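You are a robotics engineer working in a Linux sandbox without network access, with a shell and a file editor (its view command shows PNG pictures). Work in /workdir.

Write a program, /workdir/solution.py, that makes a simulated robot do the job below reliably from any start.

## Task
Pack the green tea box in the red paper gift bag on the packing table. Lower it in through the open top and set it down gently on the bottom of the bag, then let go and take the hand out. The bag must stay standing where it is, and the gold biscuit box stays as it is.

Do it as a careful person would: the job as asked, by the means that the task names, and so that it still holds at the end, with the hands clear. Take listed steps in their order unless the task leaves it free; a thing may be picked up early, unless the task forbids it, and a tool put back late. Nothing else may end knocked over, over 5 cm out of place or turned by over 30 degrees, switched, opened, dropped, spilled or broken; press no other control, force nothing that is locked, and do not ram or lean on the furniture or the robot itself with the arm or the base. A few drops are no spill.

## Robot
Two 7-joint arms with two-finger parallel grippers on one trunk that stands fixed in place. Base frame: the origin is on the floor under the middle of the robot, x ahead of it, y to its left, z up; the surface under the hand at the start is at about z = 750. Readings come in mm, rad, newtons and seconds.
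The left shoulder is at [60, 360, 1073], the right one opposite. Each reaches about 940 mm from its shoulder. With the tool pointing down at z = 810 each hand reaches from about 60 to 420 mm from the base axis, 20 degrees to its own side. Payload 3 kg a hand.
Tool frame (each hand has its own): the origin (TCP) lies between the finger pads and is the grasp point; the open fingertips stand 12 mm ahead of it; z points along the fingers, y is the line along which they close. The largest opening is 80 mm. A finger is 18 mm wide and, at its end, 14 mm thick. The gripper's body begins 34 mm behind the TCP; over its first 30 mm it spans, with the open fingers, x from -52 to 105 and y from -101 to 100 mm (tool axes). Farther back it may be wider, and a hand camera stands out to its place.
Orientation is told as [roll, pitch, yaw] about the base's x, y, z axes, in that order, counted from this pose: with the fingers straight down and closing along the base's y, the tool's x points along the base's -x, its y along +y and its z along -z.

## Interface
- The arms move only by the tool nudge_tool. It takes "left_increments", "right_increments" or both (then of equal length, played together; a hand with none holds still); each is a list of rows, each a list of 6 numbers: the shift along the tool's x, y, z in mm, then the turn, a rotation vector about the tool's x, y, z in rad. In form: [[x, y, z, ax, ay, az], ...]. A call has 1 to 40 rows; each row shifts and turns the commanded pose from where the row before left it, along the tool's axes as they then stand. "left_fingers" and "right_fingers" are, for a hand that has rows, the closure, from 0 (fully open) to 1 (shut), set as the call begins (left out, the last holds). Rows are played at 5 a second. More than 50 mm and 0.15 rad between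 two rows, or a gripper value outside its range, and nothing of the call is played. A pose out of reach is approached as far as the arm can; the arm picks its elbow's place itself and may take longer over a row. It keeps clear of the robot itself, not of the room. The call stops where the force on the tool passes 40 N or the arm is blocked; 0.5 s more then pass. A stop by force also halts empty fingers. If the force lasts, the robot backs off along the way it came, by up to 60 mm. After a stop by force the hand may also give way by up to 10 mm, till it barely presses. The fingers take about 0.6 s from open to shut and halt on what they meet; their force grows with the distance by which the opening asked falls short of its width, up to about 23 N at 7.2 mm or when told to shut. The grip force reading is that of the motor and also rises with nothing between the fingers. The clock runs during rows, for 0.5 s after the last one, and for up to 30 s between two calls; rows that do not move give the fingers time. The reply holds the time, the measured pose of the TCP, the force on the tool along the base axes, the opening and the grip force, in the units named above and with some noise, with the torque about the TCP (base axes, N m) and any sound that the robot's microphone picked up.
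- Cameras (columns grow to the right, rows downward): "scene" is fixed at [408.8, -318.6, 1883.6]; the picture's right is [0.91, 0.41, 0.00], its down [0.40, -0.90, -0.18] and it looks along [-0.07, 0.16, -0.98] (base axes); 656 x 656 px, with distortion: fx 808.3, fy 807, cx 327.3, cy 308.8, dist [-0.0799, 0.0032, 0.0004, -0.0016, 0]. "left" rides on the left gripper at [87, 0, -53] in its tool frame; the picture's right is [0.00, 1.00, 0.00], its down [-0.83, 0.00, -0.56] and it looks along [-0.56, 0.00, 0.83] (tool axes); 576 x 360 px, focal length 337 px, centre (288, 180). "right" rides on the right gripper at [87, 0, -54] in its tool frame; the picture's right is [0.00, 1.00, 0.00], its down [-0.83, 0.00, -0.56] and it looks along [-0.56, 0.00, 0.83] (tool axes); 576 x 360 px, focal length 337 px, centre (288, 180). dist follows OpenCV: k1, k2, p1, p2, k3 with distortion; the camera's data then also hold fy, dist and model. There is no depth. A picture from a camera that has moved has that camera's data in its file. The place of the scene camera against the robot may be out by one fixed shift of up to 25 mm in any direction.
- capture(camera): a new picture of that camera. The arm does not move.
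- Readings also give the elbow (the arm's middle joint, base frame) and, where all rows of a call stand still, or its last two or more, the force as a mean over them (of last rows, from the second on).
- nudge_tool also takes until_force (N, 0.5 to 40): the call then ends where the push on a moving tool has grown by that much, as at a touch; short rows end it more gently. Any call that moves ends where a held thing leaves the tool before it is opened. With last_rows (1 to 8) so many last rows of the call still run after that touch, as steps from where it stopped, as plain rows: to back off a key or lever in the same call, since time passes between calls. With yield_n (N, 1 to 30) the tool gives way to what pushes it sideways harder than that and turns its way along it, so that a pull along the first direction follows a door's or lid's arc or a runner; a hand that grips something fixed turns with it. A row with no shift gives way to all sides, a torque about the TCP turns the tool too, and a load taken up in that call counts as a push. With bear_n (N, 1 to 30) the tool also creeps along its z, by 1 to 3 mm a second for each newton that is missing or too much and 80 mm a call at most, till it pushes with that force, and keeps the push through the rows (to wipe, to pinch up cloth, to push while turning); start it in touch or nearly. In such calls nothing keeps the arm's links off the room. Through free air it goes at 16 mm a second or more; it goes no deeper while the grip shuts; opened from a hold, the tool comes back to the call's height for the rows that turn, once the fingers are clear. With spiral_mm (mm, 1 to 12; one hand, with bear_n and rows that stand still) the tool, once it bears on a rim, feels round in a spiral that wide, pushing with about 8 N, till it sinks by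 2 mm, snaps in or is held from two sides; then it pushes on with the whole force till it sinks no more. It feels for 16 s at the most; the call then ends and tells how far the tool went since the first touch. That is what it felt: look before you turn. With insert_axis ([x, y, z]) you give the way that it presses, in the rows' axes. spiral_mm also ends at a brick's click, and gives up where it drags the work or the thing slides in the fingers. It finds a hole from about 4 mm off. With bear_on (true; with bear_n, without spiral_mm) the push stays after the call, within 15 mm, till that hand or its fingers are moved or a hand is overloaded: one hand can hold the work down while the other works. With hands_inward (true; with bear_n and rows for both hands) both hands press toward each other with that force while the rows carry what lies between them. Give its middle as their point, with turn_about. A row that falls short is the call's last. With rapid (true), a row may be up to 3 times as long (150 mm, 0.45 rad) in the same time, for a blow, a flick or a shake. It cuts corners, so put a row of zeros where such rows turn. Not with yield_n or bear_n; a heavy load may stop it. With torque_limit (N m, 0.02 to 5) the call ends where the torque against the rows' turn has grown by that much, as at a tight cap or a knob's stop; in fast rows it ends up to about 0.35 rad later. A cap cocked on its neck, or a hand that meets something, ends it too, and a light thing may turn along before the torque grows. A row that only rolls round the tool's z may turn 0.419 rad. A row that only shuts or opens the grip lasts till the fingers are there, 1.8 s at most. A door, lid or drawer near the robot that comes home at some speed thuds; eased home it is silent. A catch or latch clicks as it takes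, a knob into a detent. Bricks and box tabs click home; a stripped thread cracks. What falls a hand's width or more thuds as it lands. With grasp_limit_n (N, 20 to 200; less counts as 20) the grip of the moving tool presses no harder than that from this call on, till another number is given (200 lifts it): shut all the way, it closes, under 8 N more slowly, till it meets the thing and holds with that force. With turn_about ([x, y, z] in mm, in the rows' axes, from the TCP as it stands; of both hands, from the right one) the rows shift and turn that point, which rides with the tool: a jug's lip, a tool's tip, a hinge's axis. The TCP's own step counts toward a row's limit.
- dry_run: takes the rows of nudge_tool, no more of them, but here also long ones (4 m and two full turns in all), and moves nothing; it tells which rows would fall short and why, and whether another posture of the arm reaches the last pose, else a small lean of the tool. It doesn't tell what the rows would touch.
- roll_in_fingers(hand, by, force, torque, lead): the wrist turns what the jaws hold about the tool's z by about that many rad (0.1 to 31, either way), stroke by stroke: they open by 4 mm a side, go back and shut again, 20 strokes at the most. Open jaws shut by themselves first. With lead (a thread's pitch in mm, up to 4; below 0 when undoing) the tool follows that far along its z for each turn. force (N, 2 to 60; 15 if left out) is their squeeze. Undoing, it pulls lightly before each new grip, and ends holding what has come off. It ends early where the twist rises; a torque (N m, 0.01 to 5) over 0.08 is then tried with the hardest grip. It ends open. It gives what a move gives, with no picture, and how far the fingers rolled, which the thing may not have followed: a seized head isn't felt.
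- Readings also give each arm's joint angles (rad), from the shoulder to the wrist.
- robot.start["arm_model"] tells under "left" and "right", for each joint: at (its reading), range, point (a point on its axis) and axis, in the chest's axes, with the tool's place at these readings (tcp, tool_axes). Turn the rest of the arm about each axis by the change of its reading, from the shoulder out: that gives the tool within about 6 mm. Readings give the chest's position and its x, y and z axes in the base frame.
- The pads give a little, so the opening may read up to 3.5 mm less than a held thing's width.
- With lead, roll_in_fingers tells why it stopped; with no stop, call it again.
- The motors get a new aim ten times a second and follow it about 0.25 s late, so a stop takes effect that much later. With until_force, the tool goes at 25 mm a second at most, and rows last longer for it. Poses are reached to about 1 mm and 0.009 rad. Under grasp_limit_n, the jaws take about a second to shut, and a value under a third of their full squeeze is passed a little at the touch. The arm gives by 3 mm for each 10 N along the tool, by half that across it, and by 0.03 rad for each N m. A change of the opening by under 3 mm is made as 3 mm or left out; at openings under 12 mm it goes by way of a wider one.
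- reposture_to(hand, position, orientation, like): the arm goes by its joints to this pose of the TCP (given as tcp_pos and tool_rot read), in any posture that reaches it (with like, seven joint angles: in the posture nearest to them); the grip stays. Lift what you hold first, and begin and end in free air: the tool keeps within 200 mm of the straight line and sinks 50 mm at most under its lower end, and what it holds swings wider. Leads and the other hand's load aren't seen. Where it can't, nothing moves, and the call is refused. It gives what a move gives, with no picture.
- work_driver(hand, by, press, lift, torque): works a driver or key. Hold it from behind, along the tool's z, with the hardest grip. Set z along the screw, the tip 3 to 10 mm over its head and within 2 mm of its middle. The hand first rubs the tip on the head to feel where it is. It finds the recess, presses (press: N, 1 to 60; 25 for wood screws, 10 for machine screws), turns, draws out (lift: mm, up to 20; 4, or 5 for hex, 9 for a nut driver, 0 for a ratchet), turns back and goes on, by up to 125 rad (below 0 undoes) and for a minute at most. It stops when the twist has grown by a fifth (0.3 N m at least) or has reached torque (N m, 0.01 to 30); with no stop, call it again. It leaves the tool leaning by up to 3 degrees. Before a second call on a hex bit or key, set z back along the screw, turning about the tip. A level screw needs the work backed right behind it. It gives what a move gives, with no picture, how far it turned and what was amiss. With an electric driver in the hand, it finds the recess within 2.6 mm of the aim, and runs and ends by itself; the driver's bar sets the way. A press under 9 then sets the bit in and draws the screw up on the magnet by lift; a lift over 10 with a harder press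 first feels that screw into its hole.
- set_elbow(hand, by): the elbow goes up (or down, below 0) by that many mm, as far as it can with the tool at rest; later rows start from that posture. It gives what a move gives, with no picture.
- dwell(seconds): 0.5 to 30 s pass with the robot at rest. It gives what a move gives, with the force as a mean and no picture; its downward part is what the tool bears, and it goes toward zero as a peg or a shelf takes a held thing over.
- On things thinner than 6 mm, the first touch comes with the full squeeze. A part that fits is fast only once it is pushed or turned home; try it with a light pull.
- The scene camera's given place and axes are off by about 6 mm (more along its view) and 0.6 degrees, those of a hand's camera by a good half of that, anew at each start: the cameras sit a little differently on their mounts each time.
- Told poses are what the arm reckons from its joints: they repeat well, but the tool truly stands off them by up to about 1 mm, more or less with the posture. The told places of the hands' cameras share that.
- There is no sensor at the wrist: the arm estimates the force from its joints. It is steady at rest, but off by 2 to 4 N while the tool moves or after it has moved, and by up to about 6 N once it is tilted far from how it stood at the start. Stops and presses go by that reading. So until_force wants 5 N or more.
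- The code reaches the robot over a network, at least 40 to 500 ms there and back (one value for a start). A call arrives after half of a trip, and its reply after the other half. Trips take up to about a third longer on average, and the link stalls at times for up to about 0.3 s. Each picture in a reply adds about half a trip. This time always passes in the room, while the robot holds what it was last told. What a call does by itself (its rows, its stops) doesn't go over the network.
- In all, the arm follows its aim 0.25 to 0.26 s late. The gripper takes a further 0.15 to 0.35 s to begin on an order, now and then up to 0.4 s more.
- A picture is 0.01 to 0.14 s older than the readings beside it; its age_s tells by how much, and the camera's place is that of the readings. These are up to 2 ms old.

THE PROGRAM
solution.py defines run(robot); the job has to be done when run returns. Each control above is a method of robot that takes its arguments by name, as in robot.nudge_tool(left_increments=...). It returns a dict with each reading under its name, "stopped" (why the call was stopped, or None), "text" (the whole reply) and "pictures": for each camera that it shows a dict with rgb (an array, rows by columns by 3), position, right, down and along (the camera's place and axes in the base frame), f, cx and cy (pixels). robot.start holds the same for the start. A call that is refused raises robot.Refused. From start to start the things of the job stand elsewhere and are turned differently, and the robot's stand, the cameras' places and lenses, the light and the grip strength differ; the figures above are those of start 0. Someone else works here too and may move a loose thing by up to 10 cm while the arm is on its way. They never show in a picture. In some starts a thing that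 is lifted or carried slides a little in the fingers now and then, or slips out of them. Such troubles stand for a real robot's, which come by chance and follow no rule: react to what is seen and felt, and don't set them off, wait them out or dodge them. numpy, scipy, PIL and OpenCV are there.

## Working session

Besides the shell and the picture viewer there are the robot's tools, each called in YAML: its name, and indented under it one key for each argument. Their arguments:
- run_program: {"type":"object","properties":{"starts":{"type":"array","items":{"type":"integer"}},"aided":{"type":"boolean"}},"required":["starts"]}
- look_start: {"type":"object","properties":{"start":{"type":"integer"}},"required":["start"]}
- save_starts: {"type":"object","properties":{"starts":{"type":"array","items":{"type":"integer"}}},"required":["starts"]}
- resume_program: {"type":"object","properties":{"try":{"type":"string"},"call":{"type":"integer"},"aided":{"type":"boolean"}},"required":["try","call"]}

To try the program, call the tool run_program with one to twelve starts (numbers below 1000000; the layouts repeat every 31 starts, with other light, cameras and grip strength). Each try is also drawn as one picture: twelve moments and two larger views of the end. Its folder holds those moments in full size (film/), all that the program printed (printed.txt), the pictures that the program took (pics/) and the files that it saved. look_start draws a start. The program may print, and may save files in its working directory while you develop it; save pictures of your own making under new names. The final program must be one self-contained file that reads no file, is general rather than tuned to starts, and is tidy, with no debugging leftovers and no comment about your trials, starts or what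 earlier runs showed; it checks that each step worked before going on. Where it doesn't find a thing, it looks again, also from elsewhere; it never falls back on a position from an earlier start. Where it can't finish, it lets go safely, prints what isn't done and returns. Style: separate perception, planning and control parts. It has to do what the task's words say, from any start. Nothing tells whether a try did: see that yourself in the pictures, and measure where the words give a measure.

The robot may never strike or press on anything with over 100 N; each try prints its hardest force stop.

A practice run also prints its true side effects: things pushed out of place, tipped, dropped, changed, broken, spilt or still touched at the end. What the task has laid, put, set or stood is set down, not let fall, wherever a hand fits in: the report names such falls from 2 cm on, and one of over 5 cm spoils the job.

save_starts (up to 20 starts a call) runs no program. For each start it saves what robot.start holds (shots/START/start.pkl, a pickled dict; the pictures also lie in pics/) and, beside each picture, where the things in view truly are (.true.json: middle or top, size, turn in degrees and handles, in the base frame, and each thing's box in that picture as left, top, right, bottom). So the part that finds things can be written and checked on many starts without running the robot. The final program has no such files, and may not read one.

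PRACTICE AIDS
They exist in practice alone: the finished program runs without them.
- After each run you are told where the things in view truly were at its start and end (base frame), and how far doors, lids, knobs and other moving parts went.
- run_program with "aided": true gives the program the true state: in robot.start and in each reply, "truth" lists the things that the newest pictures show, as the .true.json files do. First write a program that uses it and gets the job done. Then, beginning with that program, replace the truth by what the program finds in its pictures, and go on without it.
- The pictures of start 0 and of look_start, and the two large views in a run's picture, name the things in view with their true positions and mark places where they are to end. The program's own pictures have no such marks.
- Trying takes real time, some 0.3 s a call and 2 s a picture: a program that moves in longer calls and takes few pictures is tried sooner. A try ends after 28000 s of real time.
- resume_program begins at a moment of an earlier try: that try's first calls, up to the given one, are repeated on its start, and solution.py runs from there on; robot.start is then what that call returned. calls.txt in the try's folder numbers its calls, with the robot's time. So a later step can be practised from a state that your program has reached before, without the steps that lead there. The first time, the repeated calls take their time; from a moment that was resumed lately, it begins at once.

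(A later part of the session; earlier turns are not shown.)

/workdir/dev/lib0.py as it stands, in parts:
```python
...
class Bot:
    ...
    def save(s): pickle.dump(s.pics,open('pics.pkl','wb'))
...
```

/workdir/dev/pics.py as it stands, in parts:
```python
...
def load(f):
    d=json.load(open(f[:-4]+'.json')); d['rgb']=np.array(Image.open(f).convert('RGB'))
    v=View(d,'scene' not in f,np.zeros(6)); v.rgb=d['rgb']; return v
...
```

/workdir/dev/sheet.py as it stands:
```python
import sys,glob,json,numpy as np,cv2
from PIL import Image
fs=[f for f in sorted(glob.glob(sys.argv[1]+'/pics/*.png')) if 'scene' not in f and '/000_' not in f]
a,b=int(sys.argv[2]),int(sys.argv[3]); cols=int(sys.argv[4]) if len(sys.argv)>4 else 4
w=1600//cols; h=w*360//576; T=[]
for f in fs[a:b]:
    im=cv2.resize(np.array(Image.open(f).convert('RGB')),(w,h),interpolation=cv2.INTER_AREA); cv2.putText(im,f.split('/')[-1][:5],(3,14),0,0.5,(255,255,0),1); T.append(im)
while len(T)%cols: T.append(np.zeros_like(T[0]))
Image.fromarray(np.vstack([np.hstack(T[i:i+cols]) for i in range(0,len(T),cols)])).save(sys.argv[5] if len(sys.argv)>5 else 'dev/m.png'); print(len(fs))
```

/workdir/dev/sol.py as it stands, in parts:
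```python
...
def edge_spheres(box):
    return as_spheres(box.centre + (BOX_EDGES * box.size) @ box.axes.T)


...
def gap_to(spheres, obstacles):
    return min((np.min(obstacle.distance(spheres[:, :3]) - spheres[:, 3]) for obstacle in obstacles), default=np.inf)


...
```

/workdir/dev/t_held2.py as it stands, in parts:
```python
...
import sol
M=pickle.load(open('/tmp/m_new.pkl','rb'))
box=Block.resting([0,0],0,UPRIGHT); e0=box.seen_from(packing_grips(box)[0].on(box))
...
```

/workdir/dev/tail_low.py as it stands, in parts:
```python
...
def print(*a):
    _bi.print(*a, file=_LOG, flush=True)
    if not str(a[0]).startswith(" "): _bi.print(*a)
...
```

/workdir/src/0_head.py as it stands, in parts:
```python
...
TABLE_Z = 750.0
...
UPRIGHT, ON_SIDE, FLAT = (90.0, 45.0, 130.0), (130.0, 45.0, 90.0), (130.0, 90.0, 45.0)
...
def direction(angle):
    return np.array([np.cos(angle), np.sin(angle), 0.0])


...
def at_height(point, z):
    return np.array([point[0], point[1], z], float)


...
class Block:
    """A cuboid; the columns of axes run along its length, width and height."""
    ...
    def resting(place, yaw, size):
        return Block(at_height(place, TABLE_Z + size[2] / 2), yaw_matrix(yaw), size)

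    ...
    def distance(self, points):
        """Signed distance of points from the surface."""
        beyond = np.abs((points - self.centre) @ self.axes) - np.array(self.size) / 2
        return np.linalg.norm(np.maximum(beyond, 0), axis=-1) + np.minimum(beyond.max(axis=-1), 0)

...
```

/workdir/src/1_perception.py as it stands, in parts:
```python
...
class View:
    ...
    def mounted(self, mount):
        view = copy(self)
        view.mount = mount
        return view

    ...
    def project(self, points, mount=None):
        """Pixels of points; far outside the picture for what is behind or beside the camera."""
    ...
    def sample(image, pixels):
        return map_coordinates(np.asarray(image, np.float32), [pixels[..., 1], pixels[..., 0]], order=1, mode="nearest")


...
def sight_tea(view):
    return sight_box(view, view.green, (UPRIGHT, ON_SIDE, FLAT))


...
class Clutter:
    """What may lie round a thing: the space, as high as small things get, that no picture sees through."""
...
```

View /workdir/dev/m.png

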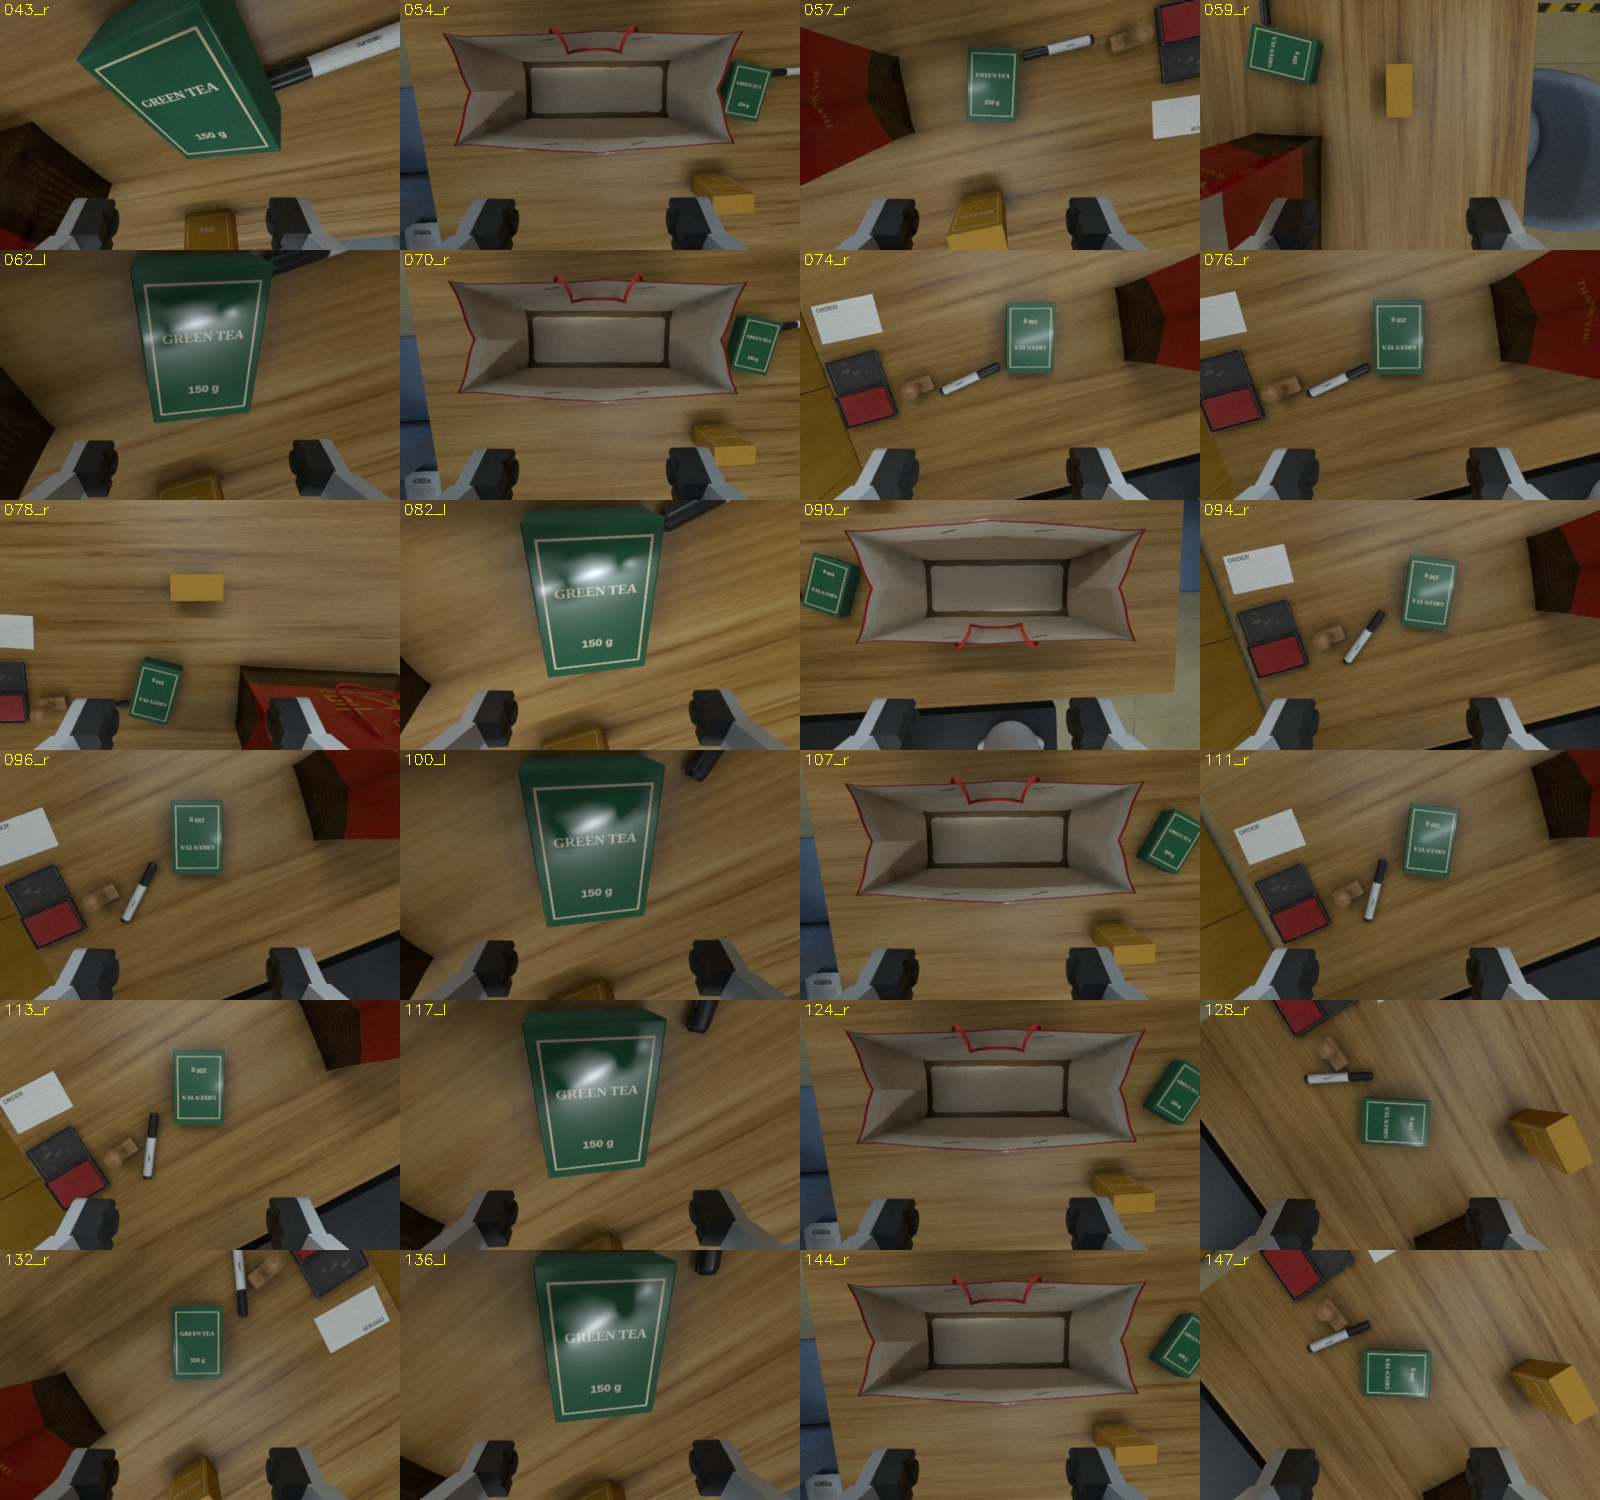

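```bash
cd /workdir && cat dev/pics.py dev/t_210.py | head -50; cat > dev/t_201.py <<'E'
import sys,glob,pickle; sys.path.insert(0,'dev')
from t_210 import *
M=pickle.load(open('/tmp/m_new.pkl','rb'))
def V(k): 
    f=glob.glob(f'runs/066_start201/pics/{k:03d}_*.png')[0]; return load(f).mounted(M[201,'left' if 'left' in f else 'right'])
T=[]
for ks,t in (((30,32,35,37),37),((30,32,35,37,54,57,59),57),((54,57,59),57),((30,32,35,37,54,57,59,70,74,76,78),76),((70,74,76,78),76),((90,94,96),96)):
    tea=sight_tea(V(t)).block; c=Clutter([V(k) for k in ks],tea)
    g=np.stack(np.meshgrid(np.arange(200,-200,-1.),np.arange(200,-200,-1.),[0],indexing='ij'),-1)[:,:,0]+at_height(tea.centre,TABLE_Z+5); p=g.reshape(-1,3)
    v=V(t); px=v.project(p); im=np.stack([v.sample(v.rgb[...,i],px) for i in range(3)],-1).reshape(400,400,3)*1.5
    d=c.distance(p).reshape(400,400); im[d<1,2]+=120
    for s in (1,-1):
        l=Block.resting(tea.centre+80*direction(tea.yaw+s*np.pi/2),tea.yaw,ON_SIDE); e=edge_spheres(l); print(t,s,round(gap_to(e,[c])),end='; ')
        for q in e: cv2.circle(im,(int(200-(q[1]-tea.centre[1])),int(200-(q[0]-tea.centre[0]))),2,(255,255,0),-1)
    print(); T.append(np.clip(im,0,255).astype(np.uint8))
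Image.fromarray(np.vstack([np.hstack(T[:3]),np.hstack(T[3:])])).save('dev/m.png')
E
python dev/t_201.py
```

```text
import sys,glob,json; sys.path.insert(0,'dev')
from sol import *
from PIL import Image
np.set_printoptions(suppress=True,linewidth=200,precision=2)
def load(f):
    d=json.load(open(f[:-4]+'.json')); d['rgb']=np.array(Image.open(f).convert('RGB'))
    v=View(d,'scene' not in f,np.zeros(6)); v.rgb=d['rgb']; return v
def rectify(v,c,yaw,z,half=(100,40),cell=0.25):
    xs,ys=np.meshgrid(np.arange(-half[0],half[0],cell),np.arange(-half[1],half[1],cell))
    p=at_height(c,z)+xs.reshape(-1,1)*direction(yaw)-ys.reshape(-1,1)*direction(yaw+np.pi/2)
    px=v.project(p).astype(np.float32).reshape(*xs.shape,2)
    return cv2.remap(v.rgb,px,None,cv2.INTER_LINEAR)
import sys; sys.path.insert(0,'dev')
from pics import *
import sol
run='runs/066_start210/pics/'
def tool_of(v,hand):
    # tool from the camera's told place
    right,down,along=v.axes.T; s,c=np.sin(CAMERA_SLANT),np.cos(CAMERA_SLANT)
    x=-c*down-s*along; z=-s*down+c*along; A=np.column_stack([x,right,z]); return Frame(v.origin-A@np.array([87,0,-53.5]),A)
if __name__=='__main__':
  for f,w in (('000_left',80),('000_right',80),('003_right',80),('023_left',70),('026_left',70)):
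    v=load(run+f+'.png'); print(f,fit_mount(v,tool_of(v,f),w))
  T=[]
  for f in ('000_left','000_right'):
    v=load(run+f+'.png'); tool=tool_of(v,f); m=fit_mount(v,tool,80)
    im=cv2.resize(np.clip(v.rgb*2.,0,255).astype(np.uint8),None,fx=2.5,fy=2.5)
    for mm,col in ((np.zeros(6),(255,0,0)),(m,(0,255,0))):
        if mm is None: continue
        for side in (1,-1):
            p=tool.point+((PAD_OUTLINE+[0,40,0])*[1,side,1])@tool.axes.T; q=((v.project(p,mm)+.5)*2.5).astype(int)
            for a,b in PAD_EDGES: cv2.line(im,tuple(map(int,q[a])),tuple(map(int,q[b])),col,1)
    T.append(im[550:])
  Image.fromarray(np.vstack(T)).save('dev/m.png')
37 1 2; 37 -1 110; 
57 1 78; 57 -1 120; 
57 1 66; 57 -1 0; 
76 1 99; 76 -1 100; 
76 1 79; 76 -1 0; 
96 1 110; 96 -1 0; 
```

View /workdir/dev/m.png

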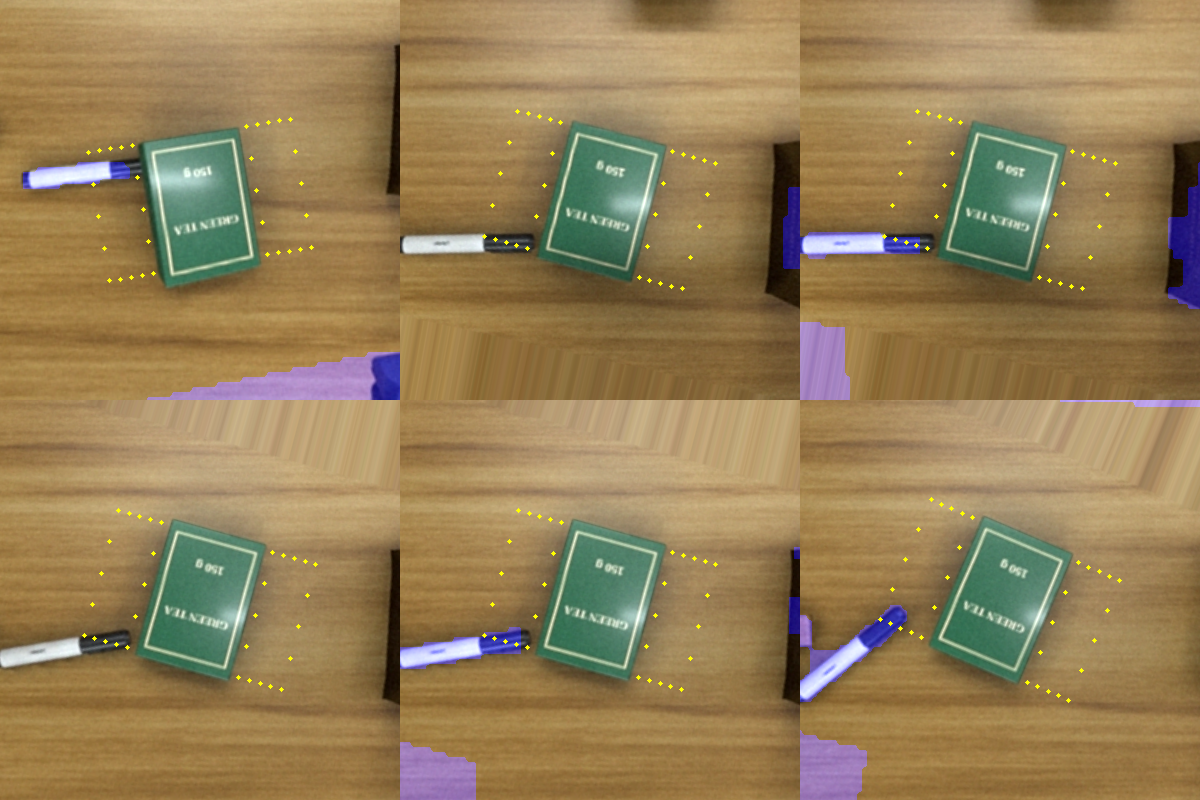

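```bash
cd /workdir && python - <<'E'
import glob
caps=[l.split() for l in open('runs/066_start201/calls.txt')]
fs=[f.split('/')[-1] for f in sorted(glob.glob('runs/066_start201/pics/*.png')) if '/000_' not in f]
k=0
for c in caps:
    f=''
    if c[3]=='capture': f=fs[k]; k+=1
    if 168<=int(c[0])<=225 or 14<=int(c[0])<=34: print(*c,f)
E
python dev/sheet.py runs/066_start201 46 62 4
```

```text
14 36.7 s nudge_tool 
15 37.0 s capture 019_right.png
16 41.6 s nudge_tool 
17 41.9 s capture 021_right.png
18 44.2 s nudge_tool 
19 46.1 s nudge_tool 
20 48.7 s nudge_tool 
21 50.8 s nudge_tool 
22 54.3 s nudge_tool 
23 54.6 s capture 030_right.png
24 58.9 s nudge_tool 
25 59.1 s capture 032_right.png
26 61.7 s nudge_tool 
27 61.9 s capture 035_right.png
28 64.5 s nudge_tool 
29 64.8 s capture 037_right.png
30 68.0 s nudge_tool 
31 69.9 s reposture_to 
32 78.0 s nudge_tool 
33 78.2 s capture 043_right.png
34 81.9 s nudge_tool 
168 507.8 s nudge_tool 
169 508.0 s capture 206_right.png
170 511.1 s nudge_tool 
171 518.1 s nudge_tool 
172 518.3 s capture 210_right.png
173 520.4 s nudge_tool 
174 525.3 s nudge_tool 
175 525.5 s capture 213_right.png
176 530.9 s nudge_tool 
177 531.1 s capture 215_right.png
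178 540.2 s nudge_tool 
179 540.4 s capture 217_right.png
180 542.6 s nudge_tool 
181 547.6 s nudge_tool 
182 547.8 s capture 221_right.png
183 553.3 s nudge_tool 
184 553.6 s capture 223_right.png
185 556.3 s nudge_tool 
186 560.1 s nudge_tool 
187 568.2 s nudge_tool 
188 568.4 s capture 227_left.png
189 571.9 s nudge_tool 
190 573.6 s nudge_tool 
191 582.3 s nudge_tool 
192 583.8 s nudge_tool 
193 585.3 s nudge_tool 
194 587.4 s nudge_tool 
195 596.1 s nudge_tool 
196 597.7 s nudge_tool 
197 597.9 s capture 237_right.png
198 602.2 s nudge_tool 
199 607.0 s nudge_tool 
200 607.2 s capture 240_right.png
201 612.7 s nudge_tool 
202 620.9 s nudge_tool 
203 621.1 s capture 244_right.png
204 624.7 s nudge_tool 
205 628.7 s nudge_tool 
206 637.4 s nudge_tool 
207 638.4 s nudge_tool 
208 640.0 s nudge_tool 
209 642.0 s nudge_tool 
210 646.7 s nudge_tool 
211 647.0 s capture 252_right.png
212 655.9 s nudge_tool 
213 656.2 s capture 255_right.png
214 665.3 s nudge_tool 
215 668.0 s nudge_tool 
216 668.3 s capture 258_right.png
217 670.9 s nudge_tool 
218 675.5 s nudge_tool 
219 675.6 s capture 261_left.png
220 680.1 s nudge_tool 
221 688.8 s nudge_tool 
222 692.3 s nudge_tool 
223 694.3 s nudge_tool 
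224 697.9 s nudge_tool 
225 698.1 s capture 268_right.png
113
```

View /workdir/dev/m.png

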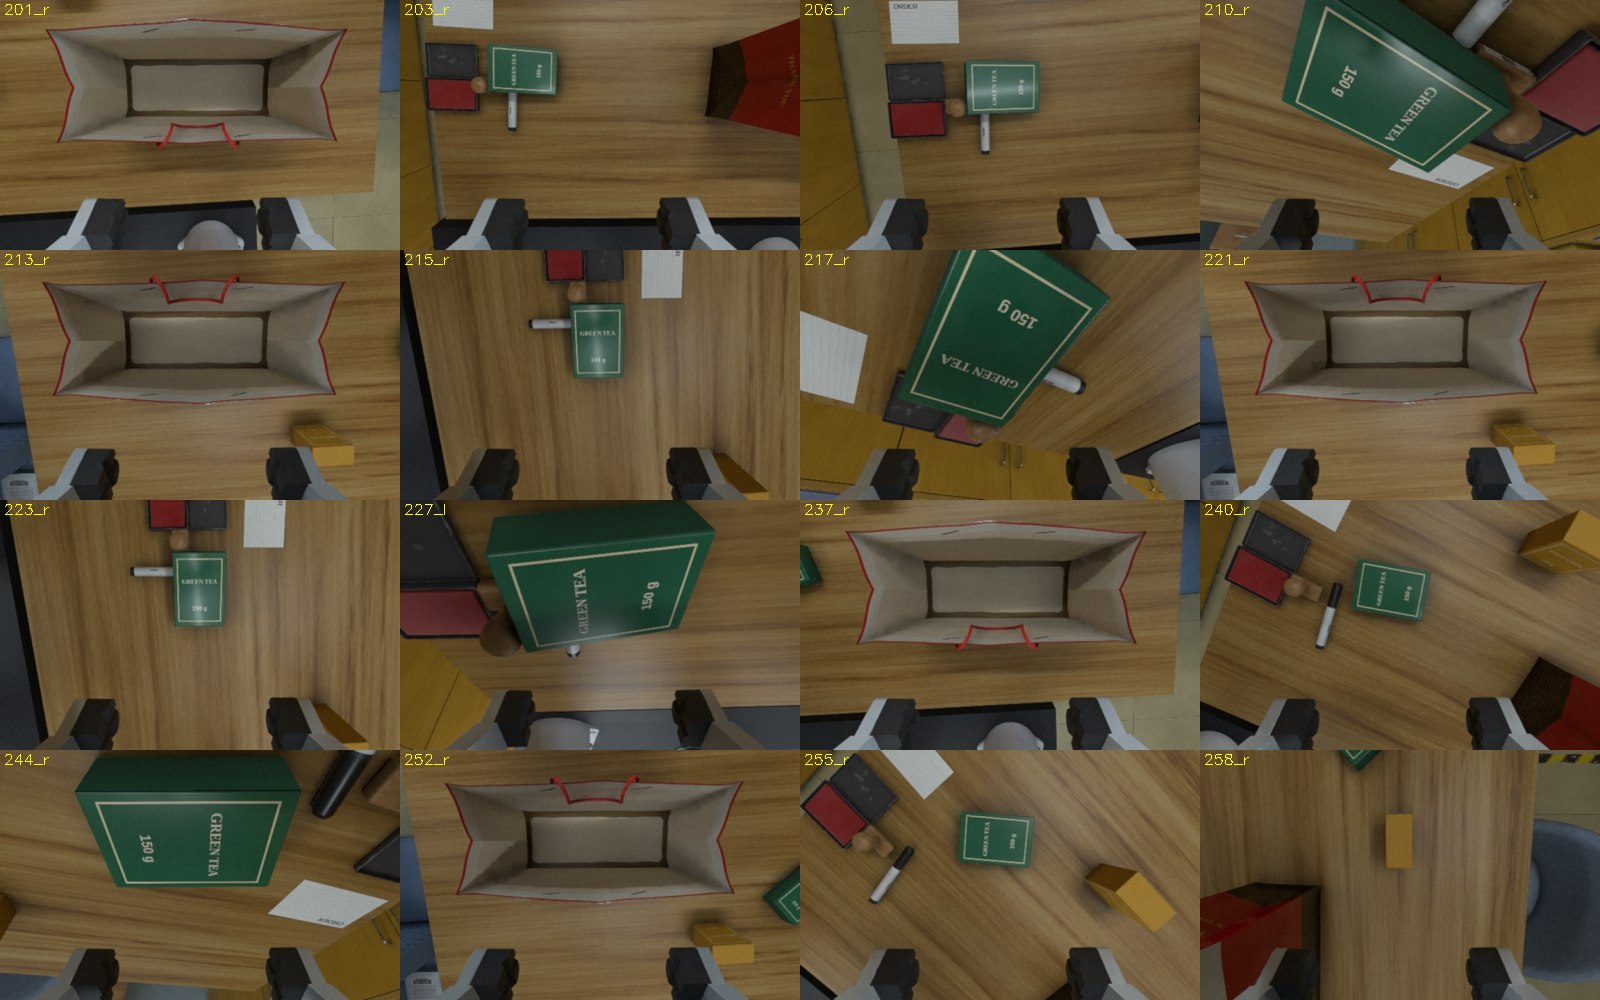

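```bash
cd /workdir && cat dev/t_stuck.py; cat runs/066_start207/printed.txt; python dev/sheet.py runs/066_start207 0 28 4; tail -3 runs/066_start207/calls.txt
```

```text
import sys,pickle; sys.path.insert(0,'dev')
from sol import *
np.set_printoptions(suppress=True,linewidth=200,precision=2)
d=pickle.load(open('shots/2/start.pkl','rb'))
class R: start=d
B=Body(R); P=pickle.load(open('runs/058_start126/pics.pkl','rb'))
B.readings=P[54]['state']; st=B.stance('left'); box=Block.resting([347.5,-58.2],np.radians(-4.2),FLAT)
for side in (1,-1):
    way=tipping_way(box,box.yaw-np.pi/2,side); m=follow(st,way+[way[-1].shifted(85*UP)])
    if m: print(side,[round(s.room_to_pillars) for s in m.stances],m.stances[-3].joints)
q=np.array([-1.12,-1.62,1.62,1.38,1.08,1.84,0.5]); ch=B.chains['left']; st=Stance(ch,Pose.of(ch.forward(q)[2]),q)
bag=Bag(np.array([502,-400,1046.]),np.radians(86.6))
m=plan_lift(st,[bag.block,Block.resting([341,-137],np.radians(-4.6),ON_SIDE)]); print(st.pose.point,[w.point for w in m.waypoints],[round(s.room_to_pillars) for s in m.stances])
Setback: the load slipped out of the fingers.
Setback: the box has shifted in the fingers.
Setback: the load slipped out of the fingers.
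Setback: no arm finds a way to take the box into the bag.
Setback: no arm finds a way to take the box into the bag.
Setback: no arm finds a way to take the box into the bag.
Setback: no arm finds a way to take the box into the bag.
Setback: no arm finds a way to take the box into the bag.
Not done: the tea box is not packed in the bag.
78
206 678.8 s capture
207 682.6 s nudge_tool
208 683.0 s capture
```

View /workdir/dev/m.png

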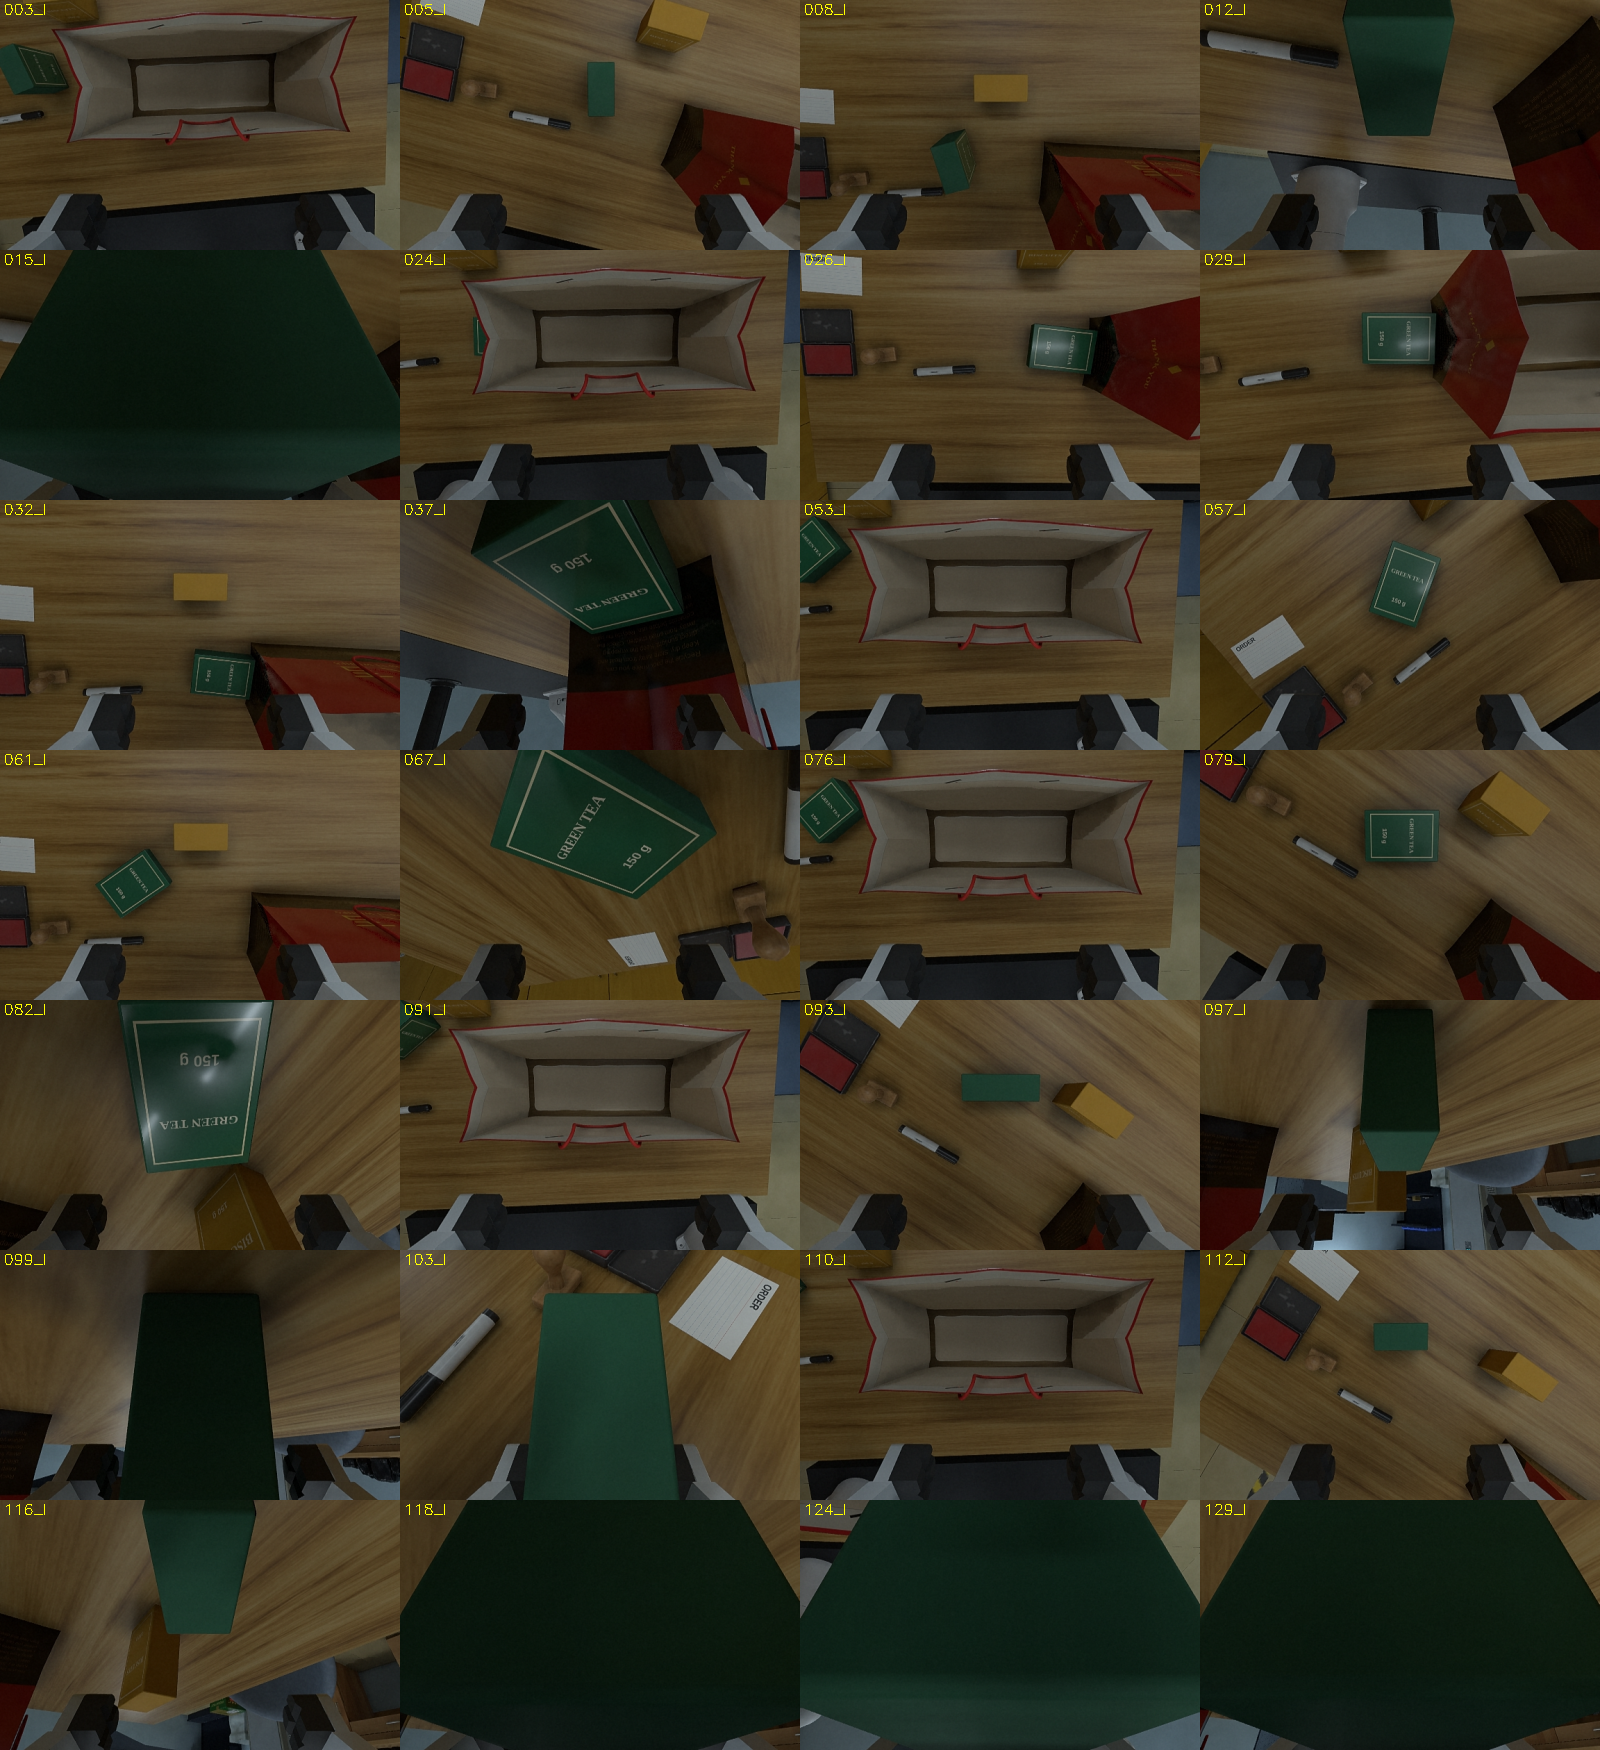

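```bash
cd /workdir && python dev/sheet.py runs/066_start207 28 48 4; cat > dev/callpics.py <<'E'
import glob,sys
r=sys.argv[1]; caps=[l.split() for l in open(r+'/calls.txt')]
fs=[f.split('/')[-1] for f in sorted(glob.glob(r+'/pics/*.png')) if '/000_' not in f]; k=0
for c in caps:
    if c[3]=='capture':
        if int(sys.argv[2])<=int(c[0])<=int(sys.argv[3]): print(c[0],c[1],fs[k],end='; ')
        k+=1
E
python dev/callpics.py runs/066_start207 100 150
```

```text
78
104 339.2 136_left.png; 106 345.2 138_left.png; 109 353.8 141_left.png; 111 359.5 144_left.png; 118 377.8 151_left.png; 120 382.6 154_left.png; 122 385.8 156_left.png; 124 389.2 158_left.png; 126 409.2 161_left.png; 128 413.4 163_left.png; 130 417.6 165_left.png; 132 421.8 167_left.png; 134 424.8 169_left.png; 136 429.0 171_left.png; 138 447.0 174_left.png; 140 451.9 176_left.png; 142 455.3 178_left.png; 144 474.9 181_left.png; 146 479.1 183_left.png; 148 483.3 185_left.png; 150 487.6 187_left.png; 
```

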